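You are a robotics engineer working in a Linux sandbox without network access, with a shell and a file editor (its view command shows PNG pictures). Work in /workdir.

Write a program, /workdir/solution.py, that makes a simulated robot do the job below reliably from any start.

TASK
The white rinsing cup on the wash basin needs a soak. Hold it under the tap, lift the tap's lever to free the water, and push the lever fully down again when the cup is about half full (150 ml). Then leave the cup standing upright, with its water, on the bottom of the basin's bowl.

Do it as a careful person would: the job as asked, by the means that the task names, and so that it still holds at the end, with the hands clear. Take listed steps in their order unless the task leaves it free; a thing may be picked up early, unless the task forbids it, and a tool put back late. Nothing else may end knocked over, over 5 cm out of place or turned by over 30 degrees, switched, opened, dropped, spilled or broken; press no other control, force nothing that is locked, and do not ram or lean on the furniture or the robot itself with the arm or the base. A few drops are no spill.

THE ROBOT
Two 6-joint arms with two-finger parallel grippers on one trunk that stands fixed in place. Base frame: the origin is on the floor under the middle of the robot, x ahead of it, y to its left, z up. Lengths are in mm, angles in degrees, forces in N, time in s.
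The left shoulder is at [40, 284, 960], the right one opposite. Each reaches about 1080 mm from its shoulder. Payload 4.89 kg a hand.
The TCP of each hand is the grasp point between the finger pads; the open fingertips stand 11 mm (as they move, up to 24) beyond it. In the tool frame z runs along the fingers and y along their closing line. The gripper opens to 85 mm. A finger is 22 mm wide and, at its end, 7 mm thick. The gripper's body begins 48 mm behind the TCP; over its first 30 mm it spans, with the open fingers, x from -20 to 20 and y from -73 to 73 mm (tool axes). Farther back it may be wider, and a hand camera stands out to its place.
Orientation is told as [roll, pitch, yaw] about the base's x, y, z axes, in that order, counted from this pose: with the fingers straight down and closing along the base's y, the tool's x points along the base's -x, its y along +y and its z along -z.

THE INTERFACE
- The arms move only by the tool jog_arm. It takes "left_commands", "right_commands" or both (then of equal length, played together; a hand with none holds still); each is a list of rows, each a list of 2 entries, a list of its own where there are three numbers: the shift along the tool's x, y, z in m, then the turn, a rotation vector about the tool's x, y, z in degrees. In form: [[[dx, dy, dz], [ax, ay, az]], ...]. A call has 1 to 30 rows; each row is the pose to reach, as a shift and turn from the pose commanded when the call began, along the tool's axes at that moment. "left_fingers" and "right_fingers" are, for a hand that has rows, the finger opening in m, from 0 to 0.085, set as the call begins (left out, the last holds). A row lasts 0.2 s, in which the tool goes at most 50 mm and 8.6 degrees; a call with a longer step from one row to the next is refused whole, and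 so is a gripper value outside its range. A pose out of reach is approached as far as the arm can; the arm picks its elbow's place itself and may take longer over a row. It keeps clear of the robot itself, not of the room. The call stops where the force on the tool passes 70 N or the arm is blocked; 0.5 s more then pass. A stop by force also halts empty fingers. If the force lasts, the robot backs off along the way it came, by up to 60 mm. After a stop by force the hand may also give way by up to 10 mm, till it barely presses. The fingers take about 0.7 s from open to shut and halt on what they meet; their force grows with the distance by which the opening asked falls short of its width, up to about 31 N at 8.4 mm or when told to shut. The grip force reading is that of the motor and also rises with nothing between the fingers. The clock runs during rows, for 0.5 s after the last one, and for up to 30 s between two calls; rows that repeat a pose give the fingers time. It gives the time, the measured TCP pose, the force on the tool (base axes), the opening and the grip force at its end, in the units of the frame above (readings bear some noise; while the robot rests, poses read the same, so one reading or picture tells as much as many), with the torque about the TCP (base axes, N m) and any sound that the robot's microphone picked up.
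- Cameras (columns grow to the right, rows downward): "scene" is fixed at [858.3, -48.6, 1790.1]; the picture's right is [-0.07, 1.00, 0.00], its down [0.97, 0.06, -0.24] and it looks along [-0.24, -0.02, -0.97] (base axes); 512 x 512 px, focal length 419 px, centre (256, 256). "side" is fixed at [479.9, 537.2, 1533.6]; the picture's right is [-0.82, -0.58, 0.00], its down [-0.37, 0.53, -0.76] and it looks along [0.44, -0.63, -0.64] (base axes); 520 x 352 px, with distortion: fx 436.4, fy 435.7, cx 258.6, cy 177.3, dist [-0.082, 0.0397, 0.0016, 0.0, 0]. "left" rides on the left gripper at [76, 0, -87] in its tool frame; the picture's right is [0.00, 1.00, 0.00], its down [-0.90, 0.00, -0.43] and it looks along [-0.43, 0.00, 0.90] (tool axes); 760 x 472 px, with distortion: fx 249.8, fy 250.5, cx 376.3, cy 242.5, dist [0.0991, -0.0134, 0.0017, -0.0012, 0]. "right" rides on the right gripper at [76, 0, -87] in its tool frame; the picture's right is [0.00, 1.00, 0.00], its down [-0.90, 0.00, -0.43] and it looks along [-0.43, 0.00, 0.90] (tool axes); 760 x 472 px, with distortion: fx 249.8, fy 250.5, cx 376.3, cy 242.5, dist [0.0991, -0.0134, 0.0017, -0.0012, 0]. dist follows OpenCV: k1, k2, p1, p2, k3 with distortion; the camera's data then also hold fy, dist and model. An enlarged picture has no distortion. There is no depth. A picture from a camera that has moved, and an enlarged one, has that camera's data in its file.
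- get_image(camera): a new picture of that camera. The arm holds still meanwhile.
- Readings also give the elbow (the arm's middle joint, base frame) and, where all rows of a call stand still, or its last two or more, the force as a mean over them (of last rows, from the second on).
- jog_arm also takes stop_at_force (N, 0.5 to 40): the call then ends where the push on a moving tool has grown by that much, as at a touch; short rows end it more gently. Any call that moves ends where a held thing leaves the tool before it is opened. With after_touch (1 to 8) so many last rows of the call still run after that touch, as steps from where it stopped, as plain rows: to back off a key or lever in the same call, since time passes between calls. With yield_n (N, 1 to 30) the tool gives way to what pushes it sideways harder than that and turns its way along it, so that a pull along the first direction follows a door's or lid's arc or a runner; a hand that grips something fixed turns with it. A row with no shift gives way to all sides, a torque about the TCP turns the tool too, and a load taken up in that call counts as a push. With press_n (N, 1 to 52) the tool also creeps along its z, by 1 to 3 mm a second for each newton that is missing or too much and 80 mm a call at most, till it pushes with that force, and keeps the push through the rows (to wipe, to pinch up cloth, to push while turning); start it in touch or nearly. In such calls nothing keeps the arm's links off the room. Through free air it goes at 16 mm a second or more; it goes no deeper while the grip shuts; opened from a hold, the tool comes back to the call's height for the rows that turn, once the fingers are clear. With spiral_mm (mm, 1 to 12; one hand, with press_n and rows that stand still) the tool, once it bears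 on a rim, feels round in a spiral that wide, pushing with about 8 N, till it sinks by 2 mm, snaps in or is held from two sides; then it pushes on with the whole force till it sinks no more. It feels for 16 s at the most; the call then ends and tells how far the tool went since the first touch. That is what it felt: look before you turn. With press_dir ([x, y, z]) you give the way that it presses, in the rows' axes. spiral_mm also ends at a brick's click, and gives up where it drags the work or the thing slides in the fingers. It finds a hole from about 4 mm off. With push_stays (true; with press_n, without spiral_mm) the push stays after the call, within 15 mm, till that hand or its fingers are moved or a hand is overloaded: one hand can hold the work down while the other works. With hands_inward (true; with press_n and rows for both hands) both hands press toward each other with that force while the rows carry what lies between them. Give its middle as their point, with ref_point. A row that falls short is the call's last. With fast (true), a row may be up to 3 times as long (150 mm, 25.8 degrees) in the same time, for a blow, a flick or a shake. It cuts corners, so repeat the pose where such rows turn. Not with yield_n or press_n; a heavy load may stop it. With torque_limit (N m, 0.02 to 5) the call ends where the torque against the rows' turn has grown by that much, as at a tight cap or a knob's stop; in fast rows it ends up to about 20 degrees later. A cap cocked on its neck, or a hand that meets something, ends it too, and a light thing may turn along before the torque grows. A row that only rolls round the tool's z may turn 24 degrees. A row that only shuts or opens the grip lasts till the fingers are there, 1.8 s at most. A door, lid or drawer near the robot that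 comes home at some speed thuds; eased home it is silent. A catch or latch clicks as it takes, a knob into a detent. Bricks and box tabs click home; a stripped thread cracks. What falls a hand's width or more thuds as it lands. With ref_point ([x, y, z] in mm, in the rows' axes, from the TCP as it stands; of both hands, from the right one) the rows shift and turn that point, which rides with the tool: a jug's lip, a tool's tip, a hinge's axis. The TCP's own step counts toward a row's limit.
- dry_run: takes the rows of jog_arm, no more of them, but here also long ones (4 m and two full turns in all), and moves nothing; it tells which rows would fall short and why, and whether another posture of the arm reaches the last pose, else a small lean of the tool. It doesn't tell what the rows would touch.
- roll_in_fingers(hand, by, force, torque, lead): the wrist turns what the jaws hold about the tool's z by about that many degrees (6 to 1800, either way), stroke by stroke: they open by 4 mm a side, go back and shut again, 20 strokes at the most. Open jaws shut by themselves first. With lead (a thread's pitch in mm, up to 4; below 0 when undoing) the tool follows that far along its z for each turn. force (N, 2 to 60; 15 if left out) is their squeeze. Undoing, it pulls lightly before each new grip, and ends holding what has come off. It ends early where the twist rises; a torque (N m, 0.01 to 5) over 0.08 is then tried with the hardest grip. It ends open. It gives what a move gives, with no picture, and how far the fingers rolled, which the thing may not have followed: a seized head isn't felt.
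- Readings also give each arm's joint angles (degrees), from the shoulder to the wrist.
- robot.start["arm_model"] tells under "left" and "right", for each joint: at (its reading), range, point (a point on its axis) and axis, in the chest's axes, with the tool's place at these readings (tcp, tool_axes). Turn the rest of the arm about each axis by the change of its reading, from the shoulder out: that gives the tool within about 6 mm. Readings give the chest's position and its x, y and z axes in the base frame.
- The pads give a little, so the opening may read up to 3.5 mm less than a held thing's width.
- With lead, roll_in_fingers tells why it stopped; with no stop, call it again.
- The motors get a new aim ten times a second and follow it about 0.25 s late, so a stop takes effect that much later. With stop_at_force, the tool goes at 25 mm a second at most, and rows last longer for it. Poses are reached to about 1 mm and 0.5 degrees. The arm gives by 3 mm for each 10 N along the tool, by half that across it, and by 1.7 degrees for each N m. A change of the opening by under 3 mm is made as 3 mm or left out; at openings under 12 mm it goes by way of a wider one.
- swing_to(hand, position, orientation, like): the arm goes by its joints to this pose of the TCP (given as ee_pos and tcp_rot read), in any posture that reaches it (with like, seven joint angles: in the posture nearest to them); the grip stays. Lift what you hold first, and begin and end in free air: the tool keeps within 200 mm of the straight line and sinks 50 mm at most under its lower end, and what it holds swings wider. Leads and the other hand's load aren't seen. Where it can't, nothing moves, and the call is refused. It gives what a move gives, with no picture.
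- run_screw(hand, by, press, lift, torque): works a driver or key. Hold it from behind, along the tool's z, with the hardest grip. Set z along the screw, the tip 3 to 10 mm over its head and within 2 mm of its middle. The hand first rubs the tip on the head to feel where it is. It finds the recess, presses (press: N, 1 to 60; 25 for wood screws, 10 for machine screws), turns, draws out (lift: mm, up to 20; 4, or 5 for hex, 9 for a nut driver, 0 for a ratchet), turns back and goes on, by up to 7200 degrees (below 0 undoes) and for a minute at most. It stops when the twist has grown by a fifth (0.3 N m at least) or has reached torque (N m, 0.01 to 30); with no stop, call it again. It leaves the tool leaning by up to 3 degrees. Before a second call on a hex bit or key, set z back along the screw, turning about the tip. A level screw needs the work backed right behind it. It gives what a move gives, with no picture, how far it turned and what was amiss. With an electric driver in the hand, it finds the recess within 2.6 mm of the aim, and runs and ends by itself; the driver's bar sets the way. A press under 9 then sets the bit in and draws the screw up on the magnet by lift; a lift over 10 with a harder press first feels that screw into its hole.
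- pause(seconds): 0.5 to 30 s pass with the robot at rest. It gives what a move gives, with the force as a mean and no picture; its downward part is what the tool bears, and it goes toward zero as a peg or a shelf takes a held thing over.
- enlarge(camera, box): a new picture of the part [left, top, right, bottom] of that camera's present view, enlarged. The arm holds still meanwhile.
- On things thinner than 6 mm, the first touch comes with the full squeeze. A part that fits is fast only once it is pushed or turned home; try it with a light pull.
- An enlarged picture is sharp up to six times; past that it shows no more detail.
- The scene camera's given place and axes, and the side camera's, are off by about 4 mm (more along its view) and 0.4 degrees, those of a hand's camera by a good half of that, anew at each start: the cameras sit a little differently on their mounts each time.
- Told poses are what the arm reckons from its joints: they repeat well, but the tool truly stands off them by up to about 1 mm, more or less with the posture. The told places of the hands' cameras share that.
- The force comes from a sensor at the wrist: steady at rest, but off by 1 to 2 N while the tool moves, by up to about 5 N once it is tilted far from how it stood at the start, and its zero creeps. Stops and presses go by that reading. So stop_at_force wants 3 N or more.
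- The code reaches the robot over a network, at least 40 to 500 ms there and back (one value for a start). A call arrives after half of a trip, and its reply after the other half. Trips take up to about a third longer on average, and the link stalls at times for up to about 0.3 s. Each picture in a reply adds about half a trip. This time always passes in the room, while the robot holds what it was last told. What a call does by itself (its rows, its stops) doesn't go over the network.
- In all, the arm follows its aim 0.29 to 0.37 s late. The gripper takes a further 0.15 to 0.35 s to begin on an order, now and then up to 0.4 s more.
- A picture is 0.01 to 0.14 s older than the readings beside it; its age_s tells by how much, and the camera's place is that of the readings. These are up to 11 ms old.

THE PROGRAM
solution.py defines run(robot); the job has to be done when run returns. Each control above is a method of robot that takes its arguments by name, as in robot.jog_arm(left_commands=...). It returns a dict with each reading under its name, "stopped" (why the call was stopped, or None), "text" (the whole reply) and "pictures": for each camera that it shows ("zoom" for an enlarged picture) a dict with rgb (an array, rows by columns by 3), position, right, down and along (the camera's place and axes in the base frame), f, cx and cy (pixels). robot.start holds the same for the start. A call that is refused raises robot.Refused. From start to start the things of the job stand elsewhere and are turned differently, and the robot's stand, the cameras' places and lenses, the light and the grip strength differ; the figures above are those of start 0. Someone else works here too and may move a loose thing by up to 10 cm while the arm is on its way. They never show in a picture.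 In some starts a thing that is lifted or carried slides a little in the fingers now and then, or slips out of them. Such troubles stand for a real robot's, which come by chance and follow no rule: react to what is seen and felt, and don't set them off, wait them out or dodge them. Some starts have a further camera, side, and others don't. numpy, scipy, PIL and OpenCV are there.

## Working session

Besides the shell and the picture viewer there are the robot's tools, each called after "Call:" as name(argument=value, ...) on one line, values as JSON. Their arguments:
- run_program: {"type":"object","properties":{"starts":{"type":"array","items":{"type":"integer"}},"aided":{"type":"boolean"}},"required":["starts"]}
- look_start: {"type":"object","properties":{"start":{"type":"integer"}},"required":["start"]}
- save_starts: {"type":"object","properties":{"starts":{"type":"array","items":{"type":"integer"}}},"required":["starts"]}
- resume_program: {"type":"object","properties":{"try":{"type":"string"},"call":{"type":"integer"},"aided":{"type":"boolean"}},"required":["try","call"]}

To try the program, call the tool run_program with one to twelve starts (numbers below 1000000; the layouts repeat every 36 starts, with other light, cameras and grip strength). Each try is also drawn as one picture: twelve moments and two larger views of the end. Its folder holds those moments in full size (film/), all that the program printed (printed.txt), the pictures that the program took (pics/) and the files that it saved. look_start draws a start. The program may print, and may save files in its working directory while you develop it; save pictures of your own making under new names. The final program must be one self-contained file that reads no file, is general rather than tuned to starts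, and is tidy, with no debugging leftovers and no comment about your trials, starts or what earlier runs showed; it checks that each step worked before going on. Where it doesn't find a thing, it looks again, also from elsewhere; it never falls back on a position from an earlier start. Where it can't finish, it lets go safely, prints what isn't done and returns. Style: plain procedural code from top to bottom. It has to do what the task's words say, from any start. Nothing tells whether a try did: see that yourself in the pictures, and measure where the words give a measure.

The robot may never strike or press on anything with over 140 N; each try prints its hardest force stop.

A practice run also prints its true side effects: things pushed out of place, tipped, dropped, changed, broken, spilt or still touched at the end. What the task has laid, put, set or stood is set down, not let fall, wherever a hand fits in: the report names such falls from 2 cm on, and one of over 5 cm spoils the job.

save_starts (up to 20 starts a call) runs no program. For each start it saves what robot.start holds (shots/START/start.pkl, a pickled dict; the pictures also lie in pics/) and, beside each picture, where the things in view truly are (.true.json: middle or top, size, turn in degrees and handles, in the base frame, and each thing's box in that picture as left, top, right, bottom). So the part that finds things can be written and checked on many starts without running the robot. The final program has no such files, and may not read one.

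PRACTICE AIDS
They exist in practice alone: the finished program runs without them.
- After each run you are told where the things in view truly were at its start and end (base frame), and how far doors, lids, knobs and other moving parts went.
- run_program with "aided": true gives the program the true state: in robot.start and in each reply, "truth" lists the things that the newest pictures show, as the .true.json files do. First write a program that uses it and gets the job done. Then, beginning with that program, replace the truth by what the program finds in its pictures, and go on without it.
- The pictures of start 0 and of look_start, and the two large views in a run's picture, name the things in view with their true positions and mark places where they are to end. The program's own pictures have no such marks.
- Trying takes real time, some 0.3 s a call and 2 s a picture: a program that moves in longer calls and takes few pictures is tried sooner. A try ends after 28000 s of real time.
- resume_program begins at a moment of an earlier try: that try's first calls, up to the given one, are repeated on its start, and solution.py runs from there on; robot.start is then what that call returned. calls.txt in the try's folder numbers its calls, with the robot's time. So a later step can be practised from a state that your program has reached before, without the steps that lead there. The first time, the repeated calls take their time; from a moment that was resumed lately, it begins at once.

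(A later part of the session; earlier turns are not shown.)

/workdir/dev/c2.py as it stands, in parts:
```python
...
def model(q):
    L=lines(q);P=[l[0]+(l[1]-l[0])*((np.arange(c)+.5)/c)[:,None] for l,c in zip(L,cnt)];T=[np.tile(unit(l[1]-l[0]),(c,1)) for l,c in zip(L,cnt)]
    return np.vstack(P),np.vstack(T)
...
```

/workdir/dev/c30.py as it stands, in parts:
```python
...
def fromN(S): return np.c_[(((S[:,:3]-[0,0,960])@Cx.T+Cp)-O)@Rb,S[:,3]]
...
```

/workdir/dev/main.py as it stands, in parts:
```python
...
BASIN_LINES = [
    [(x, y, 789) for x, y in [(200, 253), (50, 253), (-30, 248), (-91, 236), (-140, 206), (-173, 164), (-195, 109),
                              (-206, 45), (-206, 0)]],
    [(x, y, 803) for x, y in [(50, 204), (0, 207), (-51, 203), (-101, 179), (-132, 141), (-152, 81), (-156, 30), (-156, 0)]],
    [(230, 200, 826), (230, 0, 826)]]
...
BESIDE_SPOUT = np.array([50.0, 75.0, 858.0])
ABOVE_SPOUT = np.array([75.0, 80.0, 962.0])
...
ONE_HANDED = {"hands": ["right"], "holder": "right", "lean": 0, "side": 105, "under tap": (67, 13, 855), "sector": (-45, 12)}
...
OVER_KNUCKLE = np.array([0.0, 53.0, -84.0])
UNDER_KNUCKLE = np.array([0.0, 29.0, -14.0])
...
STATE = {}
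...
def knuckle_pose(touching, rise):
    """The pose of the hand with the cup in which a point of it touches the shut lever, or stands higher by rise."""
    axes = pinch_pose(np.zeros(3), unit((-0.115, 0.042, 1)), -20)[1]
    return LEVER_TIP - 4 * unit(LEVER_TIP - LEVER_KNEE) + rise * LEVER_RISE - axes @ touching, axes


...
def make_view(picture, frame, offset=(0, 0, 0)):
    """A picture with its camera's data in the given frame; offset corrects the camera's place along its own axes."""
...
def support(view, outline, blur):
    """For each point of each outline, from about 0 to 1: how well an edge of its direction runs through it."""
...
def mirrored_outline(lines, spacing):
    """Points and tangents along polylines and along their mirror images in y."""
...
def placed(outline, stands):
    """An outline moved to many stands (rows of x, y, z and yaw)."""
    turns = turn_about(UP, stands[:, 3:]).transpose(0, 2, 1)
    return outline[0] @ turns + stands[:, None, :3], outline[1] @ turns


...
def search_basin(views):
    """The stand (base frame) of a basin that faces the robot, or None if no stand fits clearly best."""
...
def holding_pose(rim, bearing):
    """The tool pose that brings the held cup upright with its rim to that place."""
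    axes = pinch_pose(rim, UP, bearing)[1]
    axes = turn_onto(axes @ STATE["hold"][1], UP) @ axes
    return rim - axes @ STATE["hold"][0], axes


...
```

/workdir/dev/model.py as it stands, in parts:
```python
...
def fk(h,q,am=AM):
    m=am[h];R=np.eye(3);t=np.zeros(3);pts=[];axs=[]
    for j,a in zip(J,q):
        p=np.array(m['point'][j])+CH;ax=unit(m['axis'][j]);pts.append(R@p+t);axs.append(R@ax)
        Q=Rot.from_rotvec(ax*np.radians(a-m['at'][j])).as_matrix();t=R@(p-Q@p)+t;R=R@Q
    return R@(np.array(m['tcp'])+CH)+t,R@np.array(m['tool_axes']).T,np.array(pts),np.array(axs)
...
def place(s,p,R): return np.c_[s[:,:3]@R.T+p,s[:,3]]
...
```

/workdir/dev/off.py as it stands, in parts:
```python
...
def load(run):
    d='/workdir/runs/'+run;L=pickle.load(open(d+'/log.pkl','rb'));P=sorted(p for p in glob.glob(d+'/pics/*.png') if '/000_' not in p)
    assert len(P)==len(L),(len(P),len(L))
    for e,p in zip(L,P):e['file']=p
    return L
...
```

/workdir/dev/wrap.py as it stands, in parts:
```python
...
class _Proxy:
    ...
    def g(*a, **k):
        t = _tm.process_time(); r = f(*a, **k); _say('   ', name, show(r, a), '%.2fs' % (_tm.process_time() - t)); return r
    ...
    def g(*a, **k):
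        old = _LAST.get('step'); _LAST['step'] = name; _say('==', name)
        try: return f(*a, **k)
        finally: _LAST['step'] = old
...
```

```bash
cd /workdir; grep '^#' runs/023_start268/debug.txt | sed -n '/^#60/,$p' | sed 's/L \[-788[^R]*//' | cut -c1-330; echo; grep '^#' runs/023_start160/debug.txt | sed 's/L \[-78[^R]*//' | sed -n '12,$p' | cut -c1-330
```

```text
#60 t103.5 jog R [80.6, 49.2, 852.1] F[0.7, -0.6, -1.1] w6.7 cup ([65.1, 14.1, 804.0], 2) lever -0.0 collar 2.9 
#62 t108.0 pau R [80.6, 48.5, 852.5] F[0.7, -0.2, -1.3] w6.7 cup ([64.3, 13.4, 805.0], 2) lever -0.0 collar 2.9 
#64 t110.7 jog R [63.8, 111.2, 857.3] F[0.1, -1.1, -1.2] w6.7 cup ([47.4, 75.7, 811.0], 1) lever -0.0 collar 2.9 
#65 t115.5 jog R [112.2, 66.0, 961.3] F[1.0, -0.5, -2.0] w6.7 cup ([72.8, 81.3, 915.0], 0) lever -0.0 collar 2.9 
#66 t116.9 jog R [137.2, 60.4, 941.9] F[-0.2, -0.4, -1.7] w6.7 cup ([103.9, 72.8, 890.0], 8) lever -0.0 collar 2.9 
#67 t119.7 jog R [135.6, 66.6, 929.8] F[0.4, 1.2, 0.9] w6.7 cup ([101.8, 79.2, 878.0], 8) lever -0.0 collar 3.2 STOP stopped in row 10 (right hand): the force on the tool changed by as much as was asked; the commanded pose now lies on the row's line, as far along as 
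#68 t121.0 pau R [135.8, 66.2, 929.8] F[0.4, 0.7, 0.3] w6.7 cup ([102.5, 78.5, 878.0], 8) lever -0.0 collar 3.2 
#69 t123.0 jog R [135.6, 67.5, 928.9] F[1.3, 2.5, 2.7] w6.7 cup ([103.2, 80.6, 877.0], 9) lever -0.0 collar 4.2 STOP stopped in row 6 (right hand): the force on the tool changed by as much as was asked; the commanded pose now lies on the row's line, as far along as t
#70 t124.3 pau R [135.6, 66.8, 929.1] F[0.6, 0.5, -0.3] w6.7 cup ([102.5, 79.9, 877.0], 8) lever -0.0 collar 4.2 
#71 t126.0 jog R [112.9, 65.0, 961.6] F[0.8, -0.6, -2.0] w6.7 cup ([73.5, 80.6, 915.0], 0) lever -0.0 collar 4.3 
#72 t130.8 jog R [64.3, 111.3, 858.4] F[0.6, -1.0, -1.0] w6.7 cup ([48.1, 75.0, 812.0], 1) lever -0.0 collar 4.3 
#73 t132.8 jog R [81.4, 49.1, 854.8] F[0.8, -0.4, -1.4] w6.7 cup ([65.1, 12.7, 808.0], 1) lever -0.0 collar 4.3 
#75 t137.3 pau R [81.2, 49.0, 854.9] F[0.7, -0.6, -1.1] w6.7 cup ([65.1, 12.7, 808.0], 1) lever -0.0 collar 4.3 
#77 t139.9 jog R [63.9, 110.8, 858.1] F[0.3, -0.3, -1.1] w6.7 cup ([48.1, 75.0, 811.0], 1) lever -0.0 collar 4.3 
#78 t144.7 jog R [112.7, 65.1, 961.4] F[0.2, -0.6, -2.1] w6.7 cup ([75.0, 80.6, 909.0], 4) lever -0.0 collar 4.3 
#79 t146.2 jog R [138.6, 60.4, 941.1] F[0.1, -0.7, -1.8] w6.4 cup ([108.2, 72.8, 884.0], 12) lever -0.0 collar 4.3 
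#80 t148.9 jog R [136.4, 66.4, 929.4] F[0.4, 1.7, 1.2] w6.4 cup ([105.4, 78.5, 872.0], 12) lever -0.0 collar 5.0 STOP stopped in row 10 (right hand): the force on the tool changed by as much as was asked; the commanded pose now lies on the row's line, as far along as 
#81 t150.2 pau R [136.5, 65.9, 929.4] F[0.1, 0.4, -0.1] w6.4 cup ([106.1, 77.8, 872.0], 12) lever -0.0 collar 5.1 
#82 t152.3 jog R [135.7, 67.2, 928.3] F[0.0, 1.4, 1.8] w6.4 cup ([106.1, 79.2, 870.0], 13) lever -0.0 collar 6.1 STOP stopped in row 6 (right hand): the force on the tool changed by as much as was asked; the commanded pose now lies on the row's line, as far along as t
#83 t153.6 pau R [135.8, 66.8, 928.4] F[0.2, -0.1, 0.0] w6.4 cup ([106.1, 79.2, 870.0], 13) lever -0.0 collar 6.2 
#84 t155.4 jog R [112.4, 65.9, 961.7] F[0.3, -1.0, -2.0] w6.7 cup ([75.0, 80.6, 909.0], 4) lever -0.0 collar 6.3 
#85 t160.2 jog R [64.8, 111.5, 858.4] F[0.6, -0.6, -0.8] w6.7 cup ([48.8, 77.1, 805.0], 5) lever -0.0 collar 6.3 
#86 t162.2 jog R [81.1, 49.6, 855.0] F[0.7, -0.2, -1.2] w6.7 cup ([65.1, 15.6, 802.0], 5) lever -0.0 collar 6.3 
#88 t166.6 pau R [81.0, 49.7, 855.0] F[0.8, -0.4, -1.2] w6.4 cup ([65.1, 15.6, 802.0], 5) lever -0.0 collar 6.3 
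#90 t169.3 jog R [65.4, 113.8, 861.1] F[0.5, -0.7, -1.3] w6.4 cup ([48.1, 76.4, 811.0], 1) lever -0.0 collar 6.3 
#91 t172.7 jog R [95.4, 83.5, 928.7] F[0.7, -0.8, -1.2] w6.7 cup ([52.3, 76.4, 879.0], 1) lever -0.0 collar 6.3 STOP stopped in row 14 (right hand): the arm was blocked; the commanded pose is now the measured one
#92 t174.1 pau R [95.1, 83.6, 928.9] F[0.8, -0.6, -1.5] w6.7 cup ([52.3, 76.4, 880.0], 1) lever -0.0 collar 6.3 
#93 t177.5 jog R [65.8, 114.1, 860.2] F[0.5, -1.3, -0.7] w6.7 cup ([48.8, 75.7, 810.0], 0) lever -0.0 collar 6.3 
#94 t181.8 jog R [85.5, 82.1, 929.4] F[0.5, -0.6, -1.4] w6.7 cup ([42.4, 76.4, 880.0], 0) lever -0.0 collar 6.3 STOP stopped in row 14 (right hand): the arm was blocked; the commanded pose is now the measured one
#95 t183.1 pau R [85.6, 82.1, 929.7] F[0.7, -0.6, -1.4] w6.7 cup ([42.4, 76.4, 880.0], 0) lever -0.0 collar 6.3 
#96 t186.7 jog R [35.4, 53.8, 860.9] F[0.5, -0.7, -1.0] w6.7 cup ([18.4, 15.6, 811.0], 0) lever -0.0 collar 6.3 
#98 t190.1 jog R [21.0, 36.3, 800.8] F[0.6, -0.7, -0.9] w6.4 cup ([-0.7, 0.7, 751.0], 0) lever -0.0 collar 6.3 
#100 t192.2 jog R [21.6, 35.9, 793.4] F[0.5, -0.7, -0.8] w6.4 cup ([-0.7, 0.7, 744.0], 0) lever -0.0 collar 6.3 
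#102 t194.1 jog R [20.6, 35.7, 785.3] F[0.7, -1.0, -1.0] w6.4 cup ([-1.4, -0.0, 735.0], 0) lever -0.0 collar 6.3 
#103 t196.3 jog R [21.0, 36.0, 774.2] F[0.9, -1.2, -0.6] w6.4 cup ([-1.4, -0.0, 724.0], 0) lever -0.0 collar 6.3 STOP stopped in row 7 (right hand): the force on the tool changed by as much as was asked; the commanded pose now lies on the row's line, as far along as t
#104 t197.6 pau R [21.3, 35.8, 774.4] F[0.7, -1.1, -0.9] w6.4 cup ([-1.4, -0.0, 724.0], 0) lever -0.0 collar 6.3 
#105 t199.0 jog R [21.2, 36.2, 773.9] F[1.3, -1.0, 2.1] w6.4 cup ([-1.4, -0.0, 724.0], 0) lever -0.0 collar 6.3 
#106 t201.4 jog R [21.6, 35.8, 772.4] F[0.5, -0.8, 1.1] w35.8 cup ([-1.4, -0.0, 724.0], 1) lever -0.0 collar 6.3 
#107 t203.3 jog R [21.0, 35.1, 822.4] F[0.7, -0.6, 0.2] w35.8 cup ([-1.4, -0.0, 724.0], 1) lever -0.0 collar 6.3 

#20 t36.3 jog R [82.1, 51.3, 855.2] F[-0.2, 1.3, -0.3] w7.2 cup ([67.9, 12.7, 806.0], 1) lever -0.0 collar -0.0 
#23 t41.0 jog R [99.4, 84.3, 854.5] F[-3.1, 2.2, -0.1] w6.8 cup ([67.2, 94.0, 798.0], 9) lever -0.0 collar -0.0 
#24 t43.0 jog R [102.0, 79.4, 866.1] F[-0.1, 2.9, -2.6] w6.8 cup ([70.7, 89.1, 809.0], 10) lever 2.5 collar 0.5 
#25 t44.1 jog R [99.3, 84.3, 855.1] F[-3.3, 1.9, 2.1] w6.8 cup ([67.2, 94.0, 798.0], 10) lever 2.6 collar 0.6 
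#26 t48.7 jog R [82.7, 50.7, 855.2] F[0.4, 1.4, -0.7] w6.8 cup ([68.6, 12.0, 803.0], 3) lever 2.6 collar 0.6 
#28 t50.2 pau R [82.7, 50.8, 855.2] F[0.3, 1.5, -0.7] w6.8 cup ([68.6, 12.0, 803.0], 3) lever 2.6 collar 0.6 
#30 t51.8 pau R [82.7, 50.8, 855.2] F[0.4, 1.3, -0.7] w6.8 cup ([68.6, 13.4, 803.0], 3) lever 2.6 collar 0.6 
#32 t53.3 pau R [82.7, 50.8, 855.2] F[0.2, 1.5, -0.8] w6.8 cup ([68.6, 13.4, 803.0], 3) lever 2.6 collar 0.6 
#34 t54.9 pau R [82.7, 50.8, 855.2] F[0.1, 1.5, -0.9] w6.8 cup ([68.6, 13.4, 803.0], 3) lever 2.6 collar 0.6 
#36 t56.4 pau R [82.7, 50.8, 855.1] F[0.3, 1.7, -0.9] w6.8 cup ([68.6, 13.4, 803.0], 3) lever 2.6 collar 0.6 
#37 t59.6 jog R [66.4, 115.7, 859.9] F[0.0, 2.1, -1.2] w6.8 cup ([49.5, 75.0, 810.0], 1) lever 2.6 collar 0.6 
#38 t63.0 jog R [95.3, 84.1, 931.1] F[0.7, 1.6, -1.5] w6.5 cup ([53.0, 79.9, 874.0], 4) lever 2.6 collar 0.6 STOP stopped in row 14 (right hand): the arm was blocked (hand on something outside); the commanded pose is now the measured one
#39 t64.1 pau R [95.4, 84.2, 931.0] F[0.5, 1.6, -1.6] w6.5 cup ([53.0, 79.9, 874.0], 4) lever 2.6 collar 0.6 
#40 t67.5 jog R [66.1, 114.2, 858.9] F[0.1, 1.8, -1.1] w6.5 cup ([48.8, 75.7, 801.0], 5) lever 2.6 collar 0.6 
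#41 t71.6 jog R [82.9, 84.3, 927.1] F[1.2, 0.9, -1.0] w6.5 cup ([40.3, 77.1, 870.0], 4) lever 2.6 collar 0.6 STOP stopped in row 14 (right hand): the arm was blocked (hand on something outside); the commanded pose is now the measured one
#42 t72.7 pau R [82.7, 84.1, 926.9] F[1.0, 0.7, -1.2] w6.5 cup ([40.3, 77.1, 870.0], 4) lever 2.6 collar 0.6 
#43 t76.1 jog R [37.1, 54.2, 859.3] F[0.8, 1.6, -1.1] w6.5 cup ([20.5, 14.8, 801.0], 5) lever 2.6 collar 0.6 
#45 t78.8 jog R [23.8, 39.2, 803.7] F[0.1, 1.7, -1.4] w6.5 cup ([0.7, -2.1, 749.0], 1) lever 2.6 collar 0.6 
#47 t80.4 jog R [23.4, 39.3, 796.3] F[0.3, 1.5, -1.0] w6.5 cup ([1.4, -1.4, 742.0], 0) lever 2.6 collar 0.6 
#49 t81.9 jog R [23.4, 38.9, 788.2] F[0.0, 2.0, -1.1] w6.5 cup ([0.7, -2.1, 733.0], 0) lever 2.6 collar 0.6 
#50 t83.8 jog R [23.4, 39.2, 779.1] F[-0.2, 2.7, -0.4] w6.5 cup ([0.7, -2.1, 725.0], 1) lever 2.6 collar 0.6 STOP stopped in row 6 (right hand): the force on the tool changed by as much as was asked; the commanded pose now lies on the row's line, as far along as t
#51 t84.9 pau R [23.5, 39.2, 779.3] F[-0.3, 2.3, -0.7] w6.5 cup ([0.7, -2.1, 725.0], 1) lever 2.6 collar 0.6 
#52 t86.1 jog R [23.6, 39.0, 778.9] F[-0.9, 3.1, 1.5] w6.5 cup ([0.7, -2.1, 725.0], 1) lever 2.6 collar 0.6 
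#53 t88.7 jog R [23.9, 39.6, 778.8] F[0.3, 2.2, -0.6] w35.9 cup ([-0.7, -0.7, 724.0], 1) lever 2.6 collar 0.6 
#54 t90.4 jog R [22.9, 39.6, 827.8] F[-0.3, 2.2, -0.6] w35.9 cup ([-0.7, -0.7, 724.0], 1) lever 2.6 collar 0.6 
```

View /workdir/runs/023_start268/film.png

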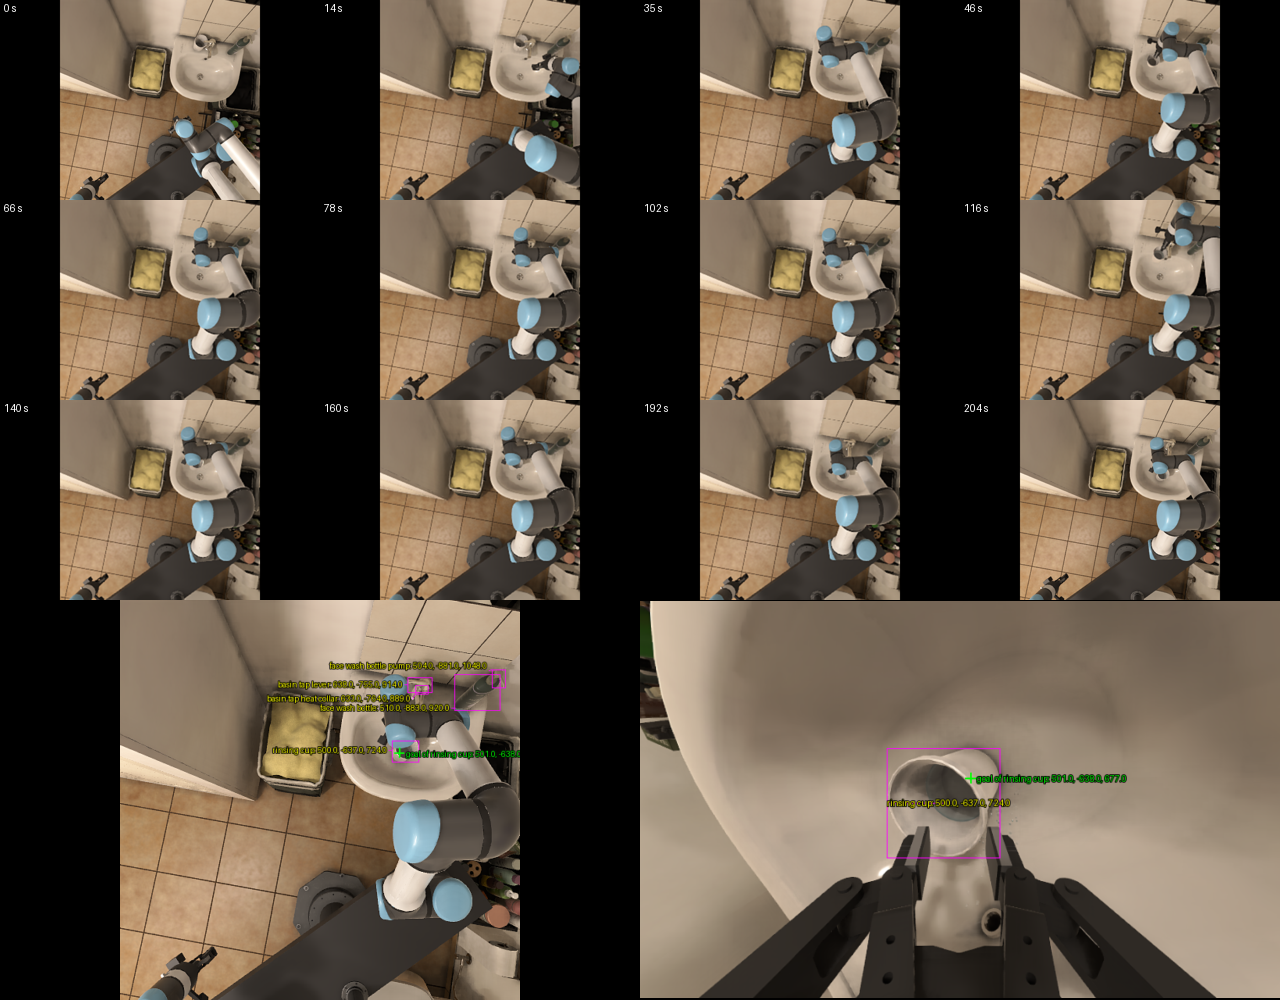

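```bash
cd /workdir/dev; cat > c38.py <<'E'
from c34 import *
import off
from off import load,STATE,ONE_HANDED,holding_pose,BESIDE_SPOUT,ABOVE_SPOUT,knuckle_pose,UNDER_KNUCKLE,OVER_KNUCKLE
STATE.update(ONE_HANDED)
def links(p,R):
    pn,Rn=toN(p,R);q,e=ik('right',pn,Rn,[-39,30,90,110,90,0]);A=fromN(arm('right',q));i=np.argmax(A[:,0]+A[:,3]);g=place(G,p,R)
    return f"q {q.round()} e {e:.0f} armX {A[i,0]+A[i,3]:.0f} at {A[i,:3].round()} handX {(g[:,0]+g[:,3]).max():.0f} bottle {gap(A,BOTTLE):.0f}"
for run,n in(('023_start268',89),('023_start268',63),('023_start160',35)):
    L=load(run);e=[e for e in L if e['n']<=n][-1];STATE['hold']=e['hold'];print(run,e['n'],e['hold'],e['r']['right_joint angles'])
    a=holding_pose(BESIDE_SPOUT,68);b=holding_pose(ABOVE_SPOUT,-20);rv=Rot.from_matrix(a[1].T@b[1]).as_rotvec()
    for s in np.linspace(0,1,6):
        p,R=a[0]+s*(b[0]-a[0]),a[1]@Rot.from_rotvec(rv*s).as_matrix();print(' ',s.round(1),p.round(),R[:,2].round(2),links(p,R))
print(links(*knuckle_pose(UNDER_KNUCKLE,0)));print(links(*knuckle_pose(OVER_KNUCKLE,0)))
E
python c38.py; python - <<'E'
import json,glob
for f in sorted(glob.glob('/workdir/shots/16/pics/*.true.json'))[:4]:
    d=json.load(open(f));print(f,[ (t['name'],t.get('centre') or t.get('top')) for t in (d if isinstance(d,list) else d.get('things',[]))])
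E
```

```text
16 [2.4, 19.4, 959.9]
[329.56 305.24 956.69] [329.3, 304.9, 956.5]
023_start268 89 (array([  0.19, -37.55,  18.57]), array([ 0.01, -0.38, -0.93])) [-33.4, 30.9, 0.0, 95.7, 115.3, 103.1, 34.8]
  0.0 [ 66. 114. 861.] [-0.15 -0.35 -0.93] q [-26.  33.  90. 108. 105.  43.] e 0 armX 130 at [  90.  170. 1011.] handX 127 bottle 169
  0.2 [ 76. 104. 882.] [-0.25 -0.29 -0.93] q [-29.  34.  84.  99. 101.  57.] e 0 armX 156 at [ 116.  151. 1032.] handX 151 bottle 151
  0.4 [ 85.  94. 903.] [-0.32 -0.2  -0.93] q [-32.  34.  80.  93.  96.  71.] e 0 armX 177 at [ 137.  127. 1052.] handX 173 bottle 137
  0.6 [ 95.  85. 923.] [-0.37 -0.09 -0.93] q [-36.  34.  77.  88.  91.  84.] e 0 armX 195 at [ 155.  100. 1073.] handX 189 bottle 129
  0.8 [105.  75. 944.] [-0.38  0.02 -0.93] q [-39.  33.  75.  86.  85.  97.] e 0 armX 206 at [ 166.   72. 1094.] handX 200 bottle 128
  1.0 [114.  65. 965.] [-0.35  0.14 -0.93] q [-42.  31.  75.  85.  80. 111.] e 0 armX 212 at [ 172.   44. 1115.] handX 206 bottle 136
023_start268 63 (array([ -0.28, -38.19,  11.43]), array([ 0.01, -0.3 , -0.95])) [-33.9, 30.3, 0.0, 97.2, 117.6, 102.1, 34.1]
  0.0 [ 65. 112. 857.] [-0.12 -0.28 -0.95] q [-28.  32.  93. 113. 102.  40.] e 0 armX 124 at [  84.  157. 1012.] handX 121 bottle 162
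  0.2 [ 74. 103. 878.] [-0.2  -0.23 -0.95] q [-30.  32.  89. 105.  99.  55.] e 0 armX 146 at [ 106.  140. 1033.] handX 143 bottle 147
  0.4 [ 84.  94. 899.] [-0.26 -0.16 -0.95] q [-33.  32.  85.  99.  95.  70.] e 0 armX 166 at [ 126.  120. 1053.] handX 161 bottle 136
  0.6 [ 93.  85. 920.] [-0.29 -0.07 -0.95] q [-36.  31.  82.  95.  90.  84.] e 0 armX 181 at [ 141.   97. 1074.] handX 176 bottle 131
  0.8 [103.  76. 941.] [-0.3   0.02 -0.95] q [-38.  30.  80.  93.  86.  98.] e 0 armX 192 at [ 152.   73. 1095.] handX 187 bottle 132
  1.0 [113.  67. 961.] [-0.28  0.11 -0.95] q [-41.  29.  80.  92.  82. 112.] e 0 armX 198 at [ 158.   49. 1116.] handX 196 bottle 141
023_start160 35 (array([  0.91, -39.32,  17.23]), array([ 0.02, -0.37, -0.93])) [-32.9, 31.3, 0.0, 95.2, 115.4, 104.3, 34.4]
  0.0 [ 67. 114. 859.] [-0.16 -0.34 -0.93] q [-27.  34.  89. 107. 104.  42.] e 0 armX 132 at [  92.  169. 1010.] handX 129 bottle 166
  0.2 [ 77. 104. 880.] [-0.25 -0.27 -0.93] q [-30.  34.  84.  99. 100.  56.] e 0 armX 157 at [ 117.  148. 1031.] handX 153 bottle 148
  0.4 [ 86.  94. 901.] [-0.32 -0.18 -0.93] q [-33.  34.  80.  93.  95.  70.] e 0 armX 178 at [ 138.  124. 1052.] handX 173 bottle 134
  0.6 [ 96.  84. 922.] [-0.36 -0.08 -0.93] q [-36.  34.  78.  89.  90.  84.] e 0 armX 194 at [ 154.   97. 1072.] handX 189 bottle 126
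  0.8 [105.  74. 943.] [-0.37  0.03 -0.93] q [-39.  33.  76.  87.  85.  97.] e 0 armX 205 at [ 165.   69. 1093.] handX 200 bottle 126
  1.0 [115.  64. 963.] [-0.34  0.14 -0.93] q [-42.  31.  76.  87.  80. 111.] e 0 armX 210 at [ 170.   41. 1114.] handX 205 bottle 135
q [-40.  30.  84. 104.  85. 115.] e 0 armX 202 at [ 162.   59. 1085.] handX 208 bottle 113
q [-38.  31.  93. 115.  84. 116.] e 0 armX 168 at [ 128.   71. 1021.] handX 174 bottle 91
/workdir/shots/16/pics/000_left.true.json [('rinsing cup', [678.0, -706.0, 868.0]), ('wash basin', [501.0, -638.0, 677.0])]
/workdir/shots/16/pics/000_right.true.json [('rinsing cup', [678.0, -706.0, 868.0]), ('wash basin', [501.0, -638.0, 677.0])]
/workdir/shots/16/pics/000_scene.true.json [('rinsing cup', [678.0, -706.0, 868.0]), ('wash basin', [501.0, -638.0, 677.0])]
/workdir/shots/16/pics/000_side.true.json [('rinsing cup', [678.0, -706.0, 868.0]), ('wash basin', [501.0, -638.0, 677.0])]
```

```bash
cd /workdir/dev
python - <<'E'
from model import *
p,R,P,A=fk('right',[0,30,90,110,90,0]);print(p,R[:,2]);print(P.round());print(A.round(2))
E
for s in 16 52 88 124 160 196 232 268 340; do echo "-- $s"; grep -h 'shift_basin' ../runs/023_start$s/debug.txt | tail -1; sed -n '/== pour/,$p' ../runs/023_start$s/debug.txt | grep '^#.*jog' | head -9 | sed -n '2p;4p;8p' | cut -c1-140; done
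```

```text
[ 668.38 -285.95  876.35] [-0.17 -0.   -0.98]
[[  60. -420.  960.]
 [  60. -282.  960.]
 [ 273. -413. 1328.]
 [ 612. -413. 1132.]
 [ 612. -286. 1132.]
 [ 693. -286. 1016.]]
[[ 0.    0.    1.  ]
 [-0.    1.    0.  ]
 [-0.    1.    0.  ]
 [ 0.   -1.   -0.  ]
 [-0.98 -0.    0.17]
 [-0.17 -0.   -0.98]]
-- 16
    shift_basin (array([-1.49,  0.59, -0.78]), np.float64(-0.02)) 0.00s
#24 t41.7 jog R [101.9, 79.0, 865.7] F[0.6, 1.4, -2.4] w7.2 cup ([67.9, 91.9, 817.0], 7) lever 2.4 collar 0.3 
#26 t47.3 jog R [79.9, 51.0, 853.3] F[-0.3, 0.0, -0.6] w7.2 cup ([63.6, 14.1, 809.0], 1) lever 2.4 collar 0.7 
#78 t91.0 jog R [135.4, 69.3, 928.9] F[0.8, 1.9, 1.9] w7.2 cup ([101.8, 82.0, 880.0], 7) lever -0.0 collar 1.7 STOP stopped in row 10 (right
-- 52
    shift_basin (array([ 0.62, -0.98, -1.22]), np.float64(0.63)) 0.00s
#24 t45.8 jog R [102.6, 79.3, 866.2] F[0.8, 2.4, -2.0] w7.6 cup ([68.6, 91.2, 817.0], 6) lever 2.4 collar 0.6 
#26 t51.8 jog R [82.6, 49.8, 851.7] F[0.7, 1.4, 0.5] w7.6 cup ([67.9, 12.7, 806.0], 1) lever 2.5 collar 0.9 
#68 t95.2 jog R [135.7, 68.0, 931.7] F[0.2, 1.3, -0.3] w7.6 cup ([102.5, 79.9, 882.0], 6) lever -0.0 collar 1.1 STOP stopped in row 9 (right
-- 88
    shift_basin (array([ 0.32,  3.15, -0.84]), np.float64(-0.39)) 0.00s
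#24 t44.5 jog R [102.2, 78.2, 867.2] F[-0.1, 0.7, -1.6] w7.9 cup ([67.9, 91.9, 818.0], 6) lever 2.7 collar 0.7 
#26 t50.4 jog R [83.2, 50.4, 853.1] F[1.1, -0.3, 0.3] w7.9 cup ([65.8, 14.8, 808.0], 0) lever 2.7 collar 0.8 
#64 t88.7 jog R [135.0, 68.5, 929.5] F[0.3, 1.9, 1.6] w7.7 cup ([100.4, 82.0, 880.0], 7) lever -0.0 collar 2.0 STOP stopped in row 10 (right
-- 124
    shift_basin (array([ 0.76,  1.99, -0.19]), np.float64(-0.17)) 0.00s
#24 t47.4 jog R [102.2, 79.1, 866.4] F[-0.1, 1.0, -1.9] w7.5 cup ([69.3, 93.3, 818.0], 7) lever 3.2 collar 0.6 
#26 t53.4 jog R [80.8, 50.6, 853.4] F[0.0, -0.6, 0.2] w7.5 cup ([65.8, 14.8, 809.0], 0) lever 3.3 collar 0.8 
#50 t84.2 jog R [135.3, 69.2, 929.2] F[-0.2, 1.9, 0.6] w7.2 cup ([102.5, 82.7, 880.0], 7) lever -0.0 collar 1.5 STOP stopped in row 10 (righ
-- 160
    shift_basin (array([ 1.02, -1.1 , -0.81]), np.float64(0.87)) 0.00s
#24 t43.0 jog R [102.0, 79.4, 866.1] F[-0.1, 2.9, -2.6] w6.8 cup ([70.7, 89.1, 809.0], 10) lever 2.5 collar 0.5 
#26 t48.7 jog R [82.7, 50.7, 855.2] F[0.4, 1.4, -0.7] w6.8 cup ([68.6, 12.0, 803.0], 3) lever 2.6 collar 0.6 
#41 t71.6 jog R [82.9, 84.3, 927.1] F[1.2, 0.9, -1.0] w6.5 cup ([40.3, 77.1, 870.0], 4) lever 2.6 collar 0.6 STOP stopped in row 14 (right h
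-- 196
    shift_basin (array([-1.37, -2.11,  1.62]), np.float64(1.24)) 0.00s
#24 t44.8 jog R [102.1, 79.0, 866.7] F[0.8, 1.9, -2.1] w7.6 cup ([67.9, 90.5, 819.0], 7) lever 3.9 collar 0.4 
#26 t50.6 jog R [80.9, 51.8, 853.5] F[0.3, 0.3, 0.1] w7.6 cup ([65.8, 13.4, 809.0], 1) lever 4.0 collar 0.6 
#46 t75.8 jog R [135.3, 69.3, 927.7] F[0.3, 1.7, 0.3] w7.6 cup ([101.8, 80.6, 879.0], 8) lever -0.0 collar 1.1 STOP stopped in row 11 (right
-- 232
    shift_basin (array([-1.36,  1.16, -1.5 ]), np.float64(0.46)) 0.00s
#24 t40.7 jog R [102.1, 78.9, 865.7] F[0.0, 1.4, -3.2] w7.7 cup ([65.8, 91.2, 816.0], 6) lever 0.6 collar 0.3 
#26 t46.3 jog R [83.9, 50.2, 853.3] F[0.1, 0.4, -0.1] w7.7 cup ([66.5, 12.7, 807.0], 0) lever 0.7 collar 0.4 
#42 t65.1 jog R [136.2, 66.7, 930.8] F[-1.1, 1.1, 0.2] w7.7 cup ([101.1, 79.9, 881.0], 6) lever -0.0 collar 1.2 STOP stopped in row 10 (righ
-- 268
    shift_basin (array([ 0.39,  1.88, -0.99]), np.float64(-0.1)) 0.00s
#24 t48.5 jog R [102.2, 78.7, 866.7] F[0.5, 2.1, -2.1] w7.0 cup ([68.6, 91.2, 818.0], 6) lever 2.8 collar 0.5 
#26 t54.6 jog R [81.4, 49.5, 853.2] F[1.0, -0.2, -0.1] w7.0 cup ([65.8, 13.4, 809.0], 0) lever 2.9 collar 0.6 
#54 t90.6 jog R [135.2, 68.3, 929.3] F[1.2, 0.4, 0.1] w7.0 cup ([101.8, 82.0, 881.0], 7) lever -0.0 collar 1.8 STOP stopped in row 10 (right
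-- 340
    shift_basin (array([-1.42,  0.41,  0.67]), np.float64(0.23)) 0.00s
#24 t44.4 jog R [102.2, 78.7, 866.6] F[0.6, 2.6, -3.0] w7.3 cup ([67.9, 90.5, 819.0], 7) lever 3.6 collar 0.4 
#26 t50.3 jog R [82.8, 50.4, 853.5] F[0.4, 0.4, -0.5] w7.3 cup ([67.2, 13.4, 809.0], 1) lever 3.7 collar 0.6 
#50 t77.1 jog R [135.3, 69.5, 928.2] F[0.3, 2.3, 0.7] w7.3 cup ([101.1, 81.3, 880.0], 7) lever -0.0 collar 1.1 STOP stopped in row 11 (right
```

```bash
cd /workdir/dev; head -30 ../runs/023_start304/debug.txt | cut -c1-200; ls ../runs/023_start304/pics; python - <<'E'
from geo import montage
import glob,numpy as np
from PIL import Image
fs=sorted(glob.glob('/workdir/runs/023_start304/pics/*.png'))
ims=[Image.open(f).convert('RGB') for f in fs]
W=Image.new('RGB',(1520,1100))
for i,im in enumerate(ims[:12]):
    im.thumbnail((380,360));W.paste(im,((i%4)*380,(i//4)*365))
W.save('/workdir/v/m304.png')
E
```

```text
== locate_basin
    mount_error [ 0.13 -0.86  0.06] 0.28s
    mount_error [ 2.71 -3.55  0.22] 0.11s
    search_basin None 2.04s
#1 t5.0 jog L [329.3, 304.6, 1016.2] F[-0.4, -1.1, 1.8] w85.3 R [329.3, -267.0, 1030.3] F[1.8, -0.5, -4.3] w85.3 cup ([173.2, 77.1, 868.0], 0) lever None collar None 
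image reply ['stopped', 'text', 'taken', 'truth', 'pictures'] taken
    search_basin None 2.61s
#4 t9.3 jog L [329.4, 305.2, 1016.3] F[-0.2, -1.5, 1.9] w85.3 R [329.5, -266.3, 1030.2] F[2.0, -0.1, -4.1] w85.3 cup ([173.2, 77.1, 868.0], 0) lever None collar None 
    search_basin None 3.34s
#7 t14.9 jog L [329.4, 305.0, 1016.6] F[0.4, -0.4, 1.9] w85.3 R [329.6, -266.2, 1030.5] F[1.8, -0.3, -4.1] w85.3 cup ([173.2, 77.1, 868.0], 0) lever None collar None 
    search_basin None 4.17s
== let_go
000_left.json
000_left.png
000_right.json
000_right.png
000_scene.json
000_scene.png
000_side.json
000_side.png
003_left.json
003_left.png
004_right.json
004_right.png
006_left.json
006_left.png
007_right.json
007_right.png
010_left.json
010_left.png
011_right.json
011_right.png
```

View /workdir/v/m304.png

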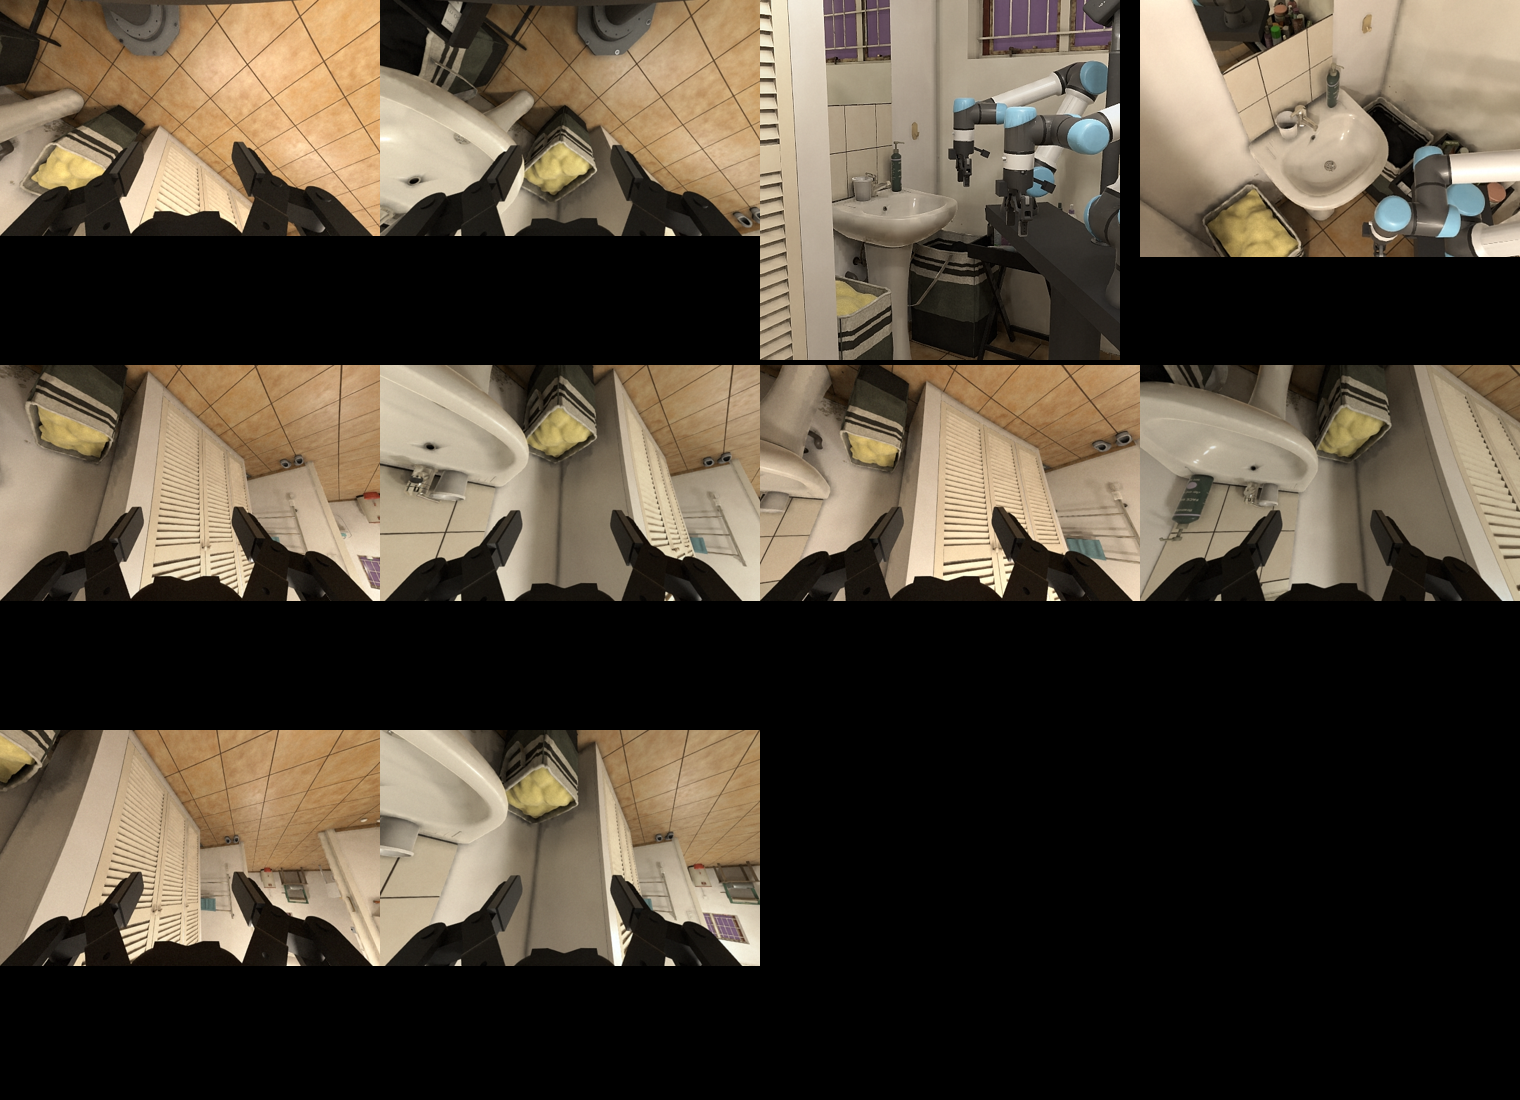

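```bash
cd /workdir/dev; cat geo.py | sed -n 1,62p; cat > c39.py <<'E'
from off import *
import json
def vfile(f):
    d=json.load(open(f[:-4]+'.json'));d['rgb']=np.array(Image.open(f).convert('RGB'));d['position']=np.array(d['position'],float);return make_view(d,(np.zeros(3),np.eye(3)))
if __name__=='__main__':
  fs=sorted(glob.glob('/workdir/runs/023_start304/pics/*.png'));V=[vfile(f) for f in fs]
  outline=mirrored_outline(BASIN_LINES,30);print(len(outline[0]))
  true=np.array([[501,-638,0,-45.]])
  for b in(7,5,3,2):print(b,[round(float(support(v,placed(outline,true),b).sum()),0) for v in V])
  oc=M.climb
  def cl(*a,**k):
    r=oc(*a,**k);print('  ',a[1],'->',r[0].round(),round(r[1]));return r
  M.climb=cl
  print(search_basin(V[:4]));print(search_basin(V[:8]))
E
python c39.py
```

```text
import pickle,json,glob,os,numpy as np,cv2
from PIL import Image,ImageDraw
np.set_printoptions(precision=1,suppress=True,linewidth=160)
def start(i): return pickle.load(open(f'/workdir/shots/{i}/start.pkl','rb'))
def truth(i):
    th={}
    for f in glob.glob(f'/workdir/shots/{i}/pics/*.true.json'):
        for t in json.load(open(f))['things']: th[t['name']]=t
    return th
def loadpic(png):
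    p=json.load(open(png[:-4]+'.json'))
    for k in('position','right','down','along','dist'):
        if k in p:p[k]=np.array(p[k],float)
    p['rgb']=np.array(Image.open(png).convert('RGB'));return p
def K(p): return np.array([[p['f'],0,p['cx']],[0,p.get('fy',p['f']),p['cy']],[0,0,1.]])
def Rc(p): return np.array([p['right'],p['down'],p['along']],float)
def project(p,P):
    P=np.asarray(P,float);q=(P-p['position'])@Rc(p).T
    x=q[...,0]/q[...,2];y=q[...,1]/q[...,2]
    if p.get('dist') is not None:
        k1,k2,p1,p2,k3=p['dist'];r=x*x+y*y;g=1+k1*r+k2*r*r+k3*r**3
        x,y=x*g+2*p1*x*y+p2*(r+2*x*x),y*g+p1*(r+2*y*y)+2*p2*x*y
    return np.stack([p['cx']+p['f']*x,p['cy']+p.get('fy',p['f'])*y],-1)
def ray(p,uv):
    d=p.get('dist');d=np.zeros(5) if d is None else np.asarray(d,float)
    n=cv2.undistortPointsIter(np.array(uv,float).reshape(-1,1,2),K(p),d,None,None,(3,50,1e-9)).reshape(-1,2)
    v=np.c_[n,np.ones(len(n))]@Rc(p);v/=np.linalg.norm(v,axis=1)[:,None]
    return v[0] if np.ndim(uv)==1 else v
def plane(p,uv,val,ax=2):
    v=ray(p,uv);t=(val-p['position'][ax])/v[...,ax];return p['position']+v*t[...,None]
def tri(obs):
    A=np.zeros((3,3));b=np.zeros(3);L=[]
    for p,uv in obs:
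        v=ray(p,uv);M=np.eye(3)-np.outer(v,v);A+=M;b+=M@p['position'];L.append((M,p['position']))
    X=np.linalg.solve(A,b);return X,np.array([np.linalg.norm(M@(X-o)) for M,o in L])
def basin_frame(b):
    a=np.radians(b['yaw']+90);R=np.array([[np.cos(a),-np.sin(a),0],[np.sin(a),np.cos(a),0],[0,0,1]])
    return np.array([b['top'][0],b['top'][1],0.]),R
def to_frame(p,o,R):
    q=dict(p);q['position']=R.T@(np.asarray(p['position'])-o)
    for k in('right','down','along'):q[k]=R.T@np.asarray(p[k])
    return q
def bpic(i,cam):
    o,R=basin_frame(truth(i)['wash basin']);return to_frame(start(i)['pictures'][cam],o,R)
def ortho(p,z,x0,x1,y0,y1,s=1.0):
    X,Y=np.meshgrid(np.arange(x1,x0,-s),np.arange(y1,y0,-s),indexing='ij')
    uv=project(p,np.stack([X,Y,np.full_like(X,z)],-1)).astype(np.float32)
    return cv2.remap(p['rgb'],uv[...,0],uv[...,1],cv2.INTER_LINEAR)
def grid(im,x1,y1,s,step):
    im=im.copy();H,W=im.shape[:2]
    for x in range(int(np.floor(x1/step))*step,int(x1-H*s),-step):
        r=int((x1-x)/s);im[r,::3]=(0,255,255);cv2.putText(im,str(x),(2,r-2),0,.35,(255,255,0))
    for y in range(int(np.floor(y1/step))*step,int(y1-W*s),-step):
        c=int((y1-y)/s);im[::3,c]=(0,255,255);cv2.putText(im,str(y),(c+2,10),0,.35,(255,255,0))
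    return im
def montage(ims,cols,path):
    h=max(i.shape[0] for i in ims);w=max(i.shape[1] for i in ims);rows=-(-len(ims)//cols)
    M=np.zeros((rows*h,cols*w,3),np.uint8)
    for j,im in enumerate(ims):
        if im.ndim==2: im=np.dstack([im]*3)
        M[j//cols*h:j//cols*h+im.shape[0],j%cols*w:j%cols*w+im.shape[1]]=im
    Image.fromarray(M).save(path)
80
7 [0.0, 19.0, 82.0, 77.0, 0.0, 43.0, 30.0, 62.0, 0.0, 33.0]
5 [0.0, 14.0, 67.0, 69.0, 0.0, 34.0, 23.0, 50.0, 0.0, 27.0]
3 [0.0, 7.0, 43.0, 57.0, 0.0, 23.0, 15.0, 35.0, 0.0, 18.0]
2 [0.0, 3.0, 28.0, 46.0, 0.0, 15.0, 12.0, 24.0, 0.0, 13.0]
   [ 500.   -650.      0.    -36.43] -> [ 504. -639.    6.  -42.] 102
   [ 525.   -650.      0.    -59.07] -> [ 504. -639.    6.  -42.] 102
   [ 550.   -600.      0.    -47.49] -> [ 506. -639.    4.  -42.] 101
   [ 525.   -650.      0.    -19.07] -> [ 504. -639.    7.  -42.] 102
   [ 475.   -700.      0.    -23.84] -> [ 505. -642.    1.  -42.] 97
   [ 450.   -700.      0.    -41.26] -> [ 506. -638.    4.  -45.] 97
   [ 475.   -600.      0.    -51.63] -> [ 506. -637.    5.  -47.] 98
   [ 500.   -625.      0.    -75.34] -> [ 504. -639.    7.  -42.] 102
[ 504.16 -638.59    6.32  -41.66]
   [ 500.   -650.      0.    -44.43] -> [ 504. -641.    3.  -42.] 176
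   [ 525.   -650.      0.    -27.07] -> [ 504. -641.    3.  -42.] 176
   [ 550.   -625.      0.    -56.65] -> [ 504. -641.    4.  -42.] 176
   [ 550.   -625.      0.    -96.65] -> [ 566. -630.  -13. -121.] 138
   [ 475.   -700.      0.    -31.84] -> [ 504. -641.    3.  -42.] 176
   [ 550.   -650.      0.     -9.76] -> [ 505. -644.    2.  -42.] 172
   [ 525.   -650.      0.    -75.07] -> [ 529. -653.  -16.  -52.] 117
   [ 550.   -600.      0.    -39.49] -> [ 504. -641.    3.  -42.] 176
None
```

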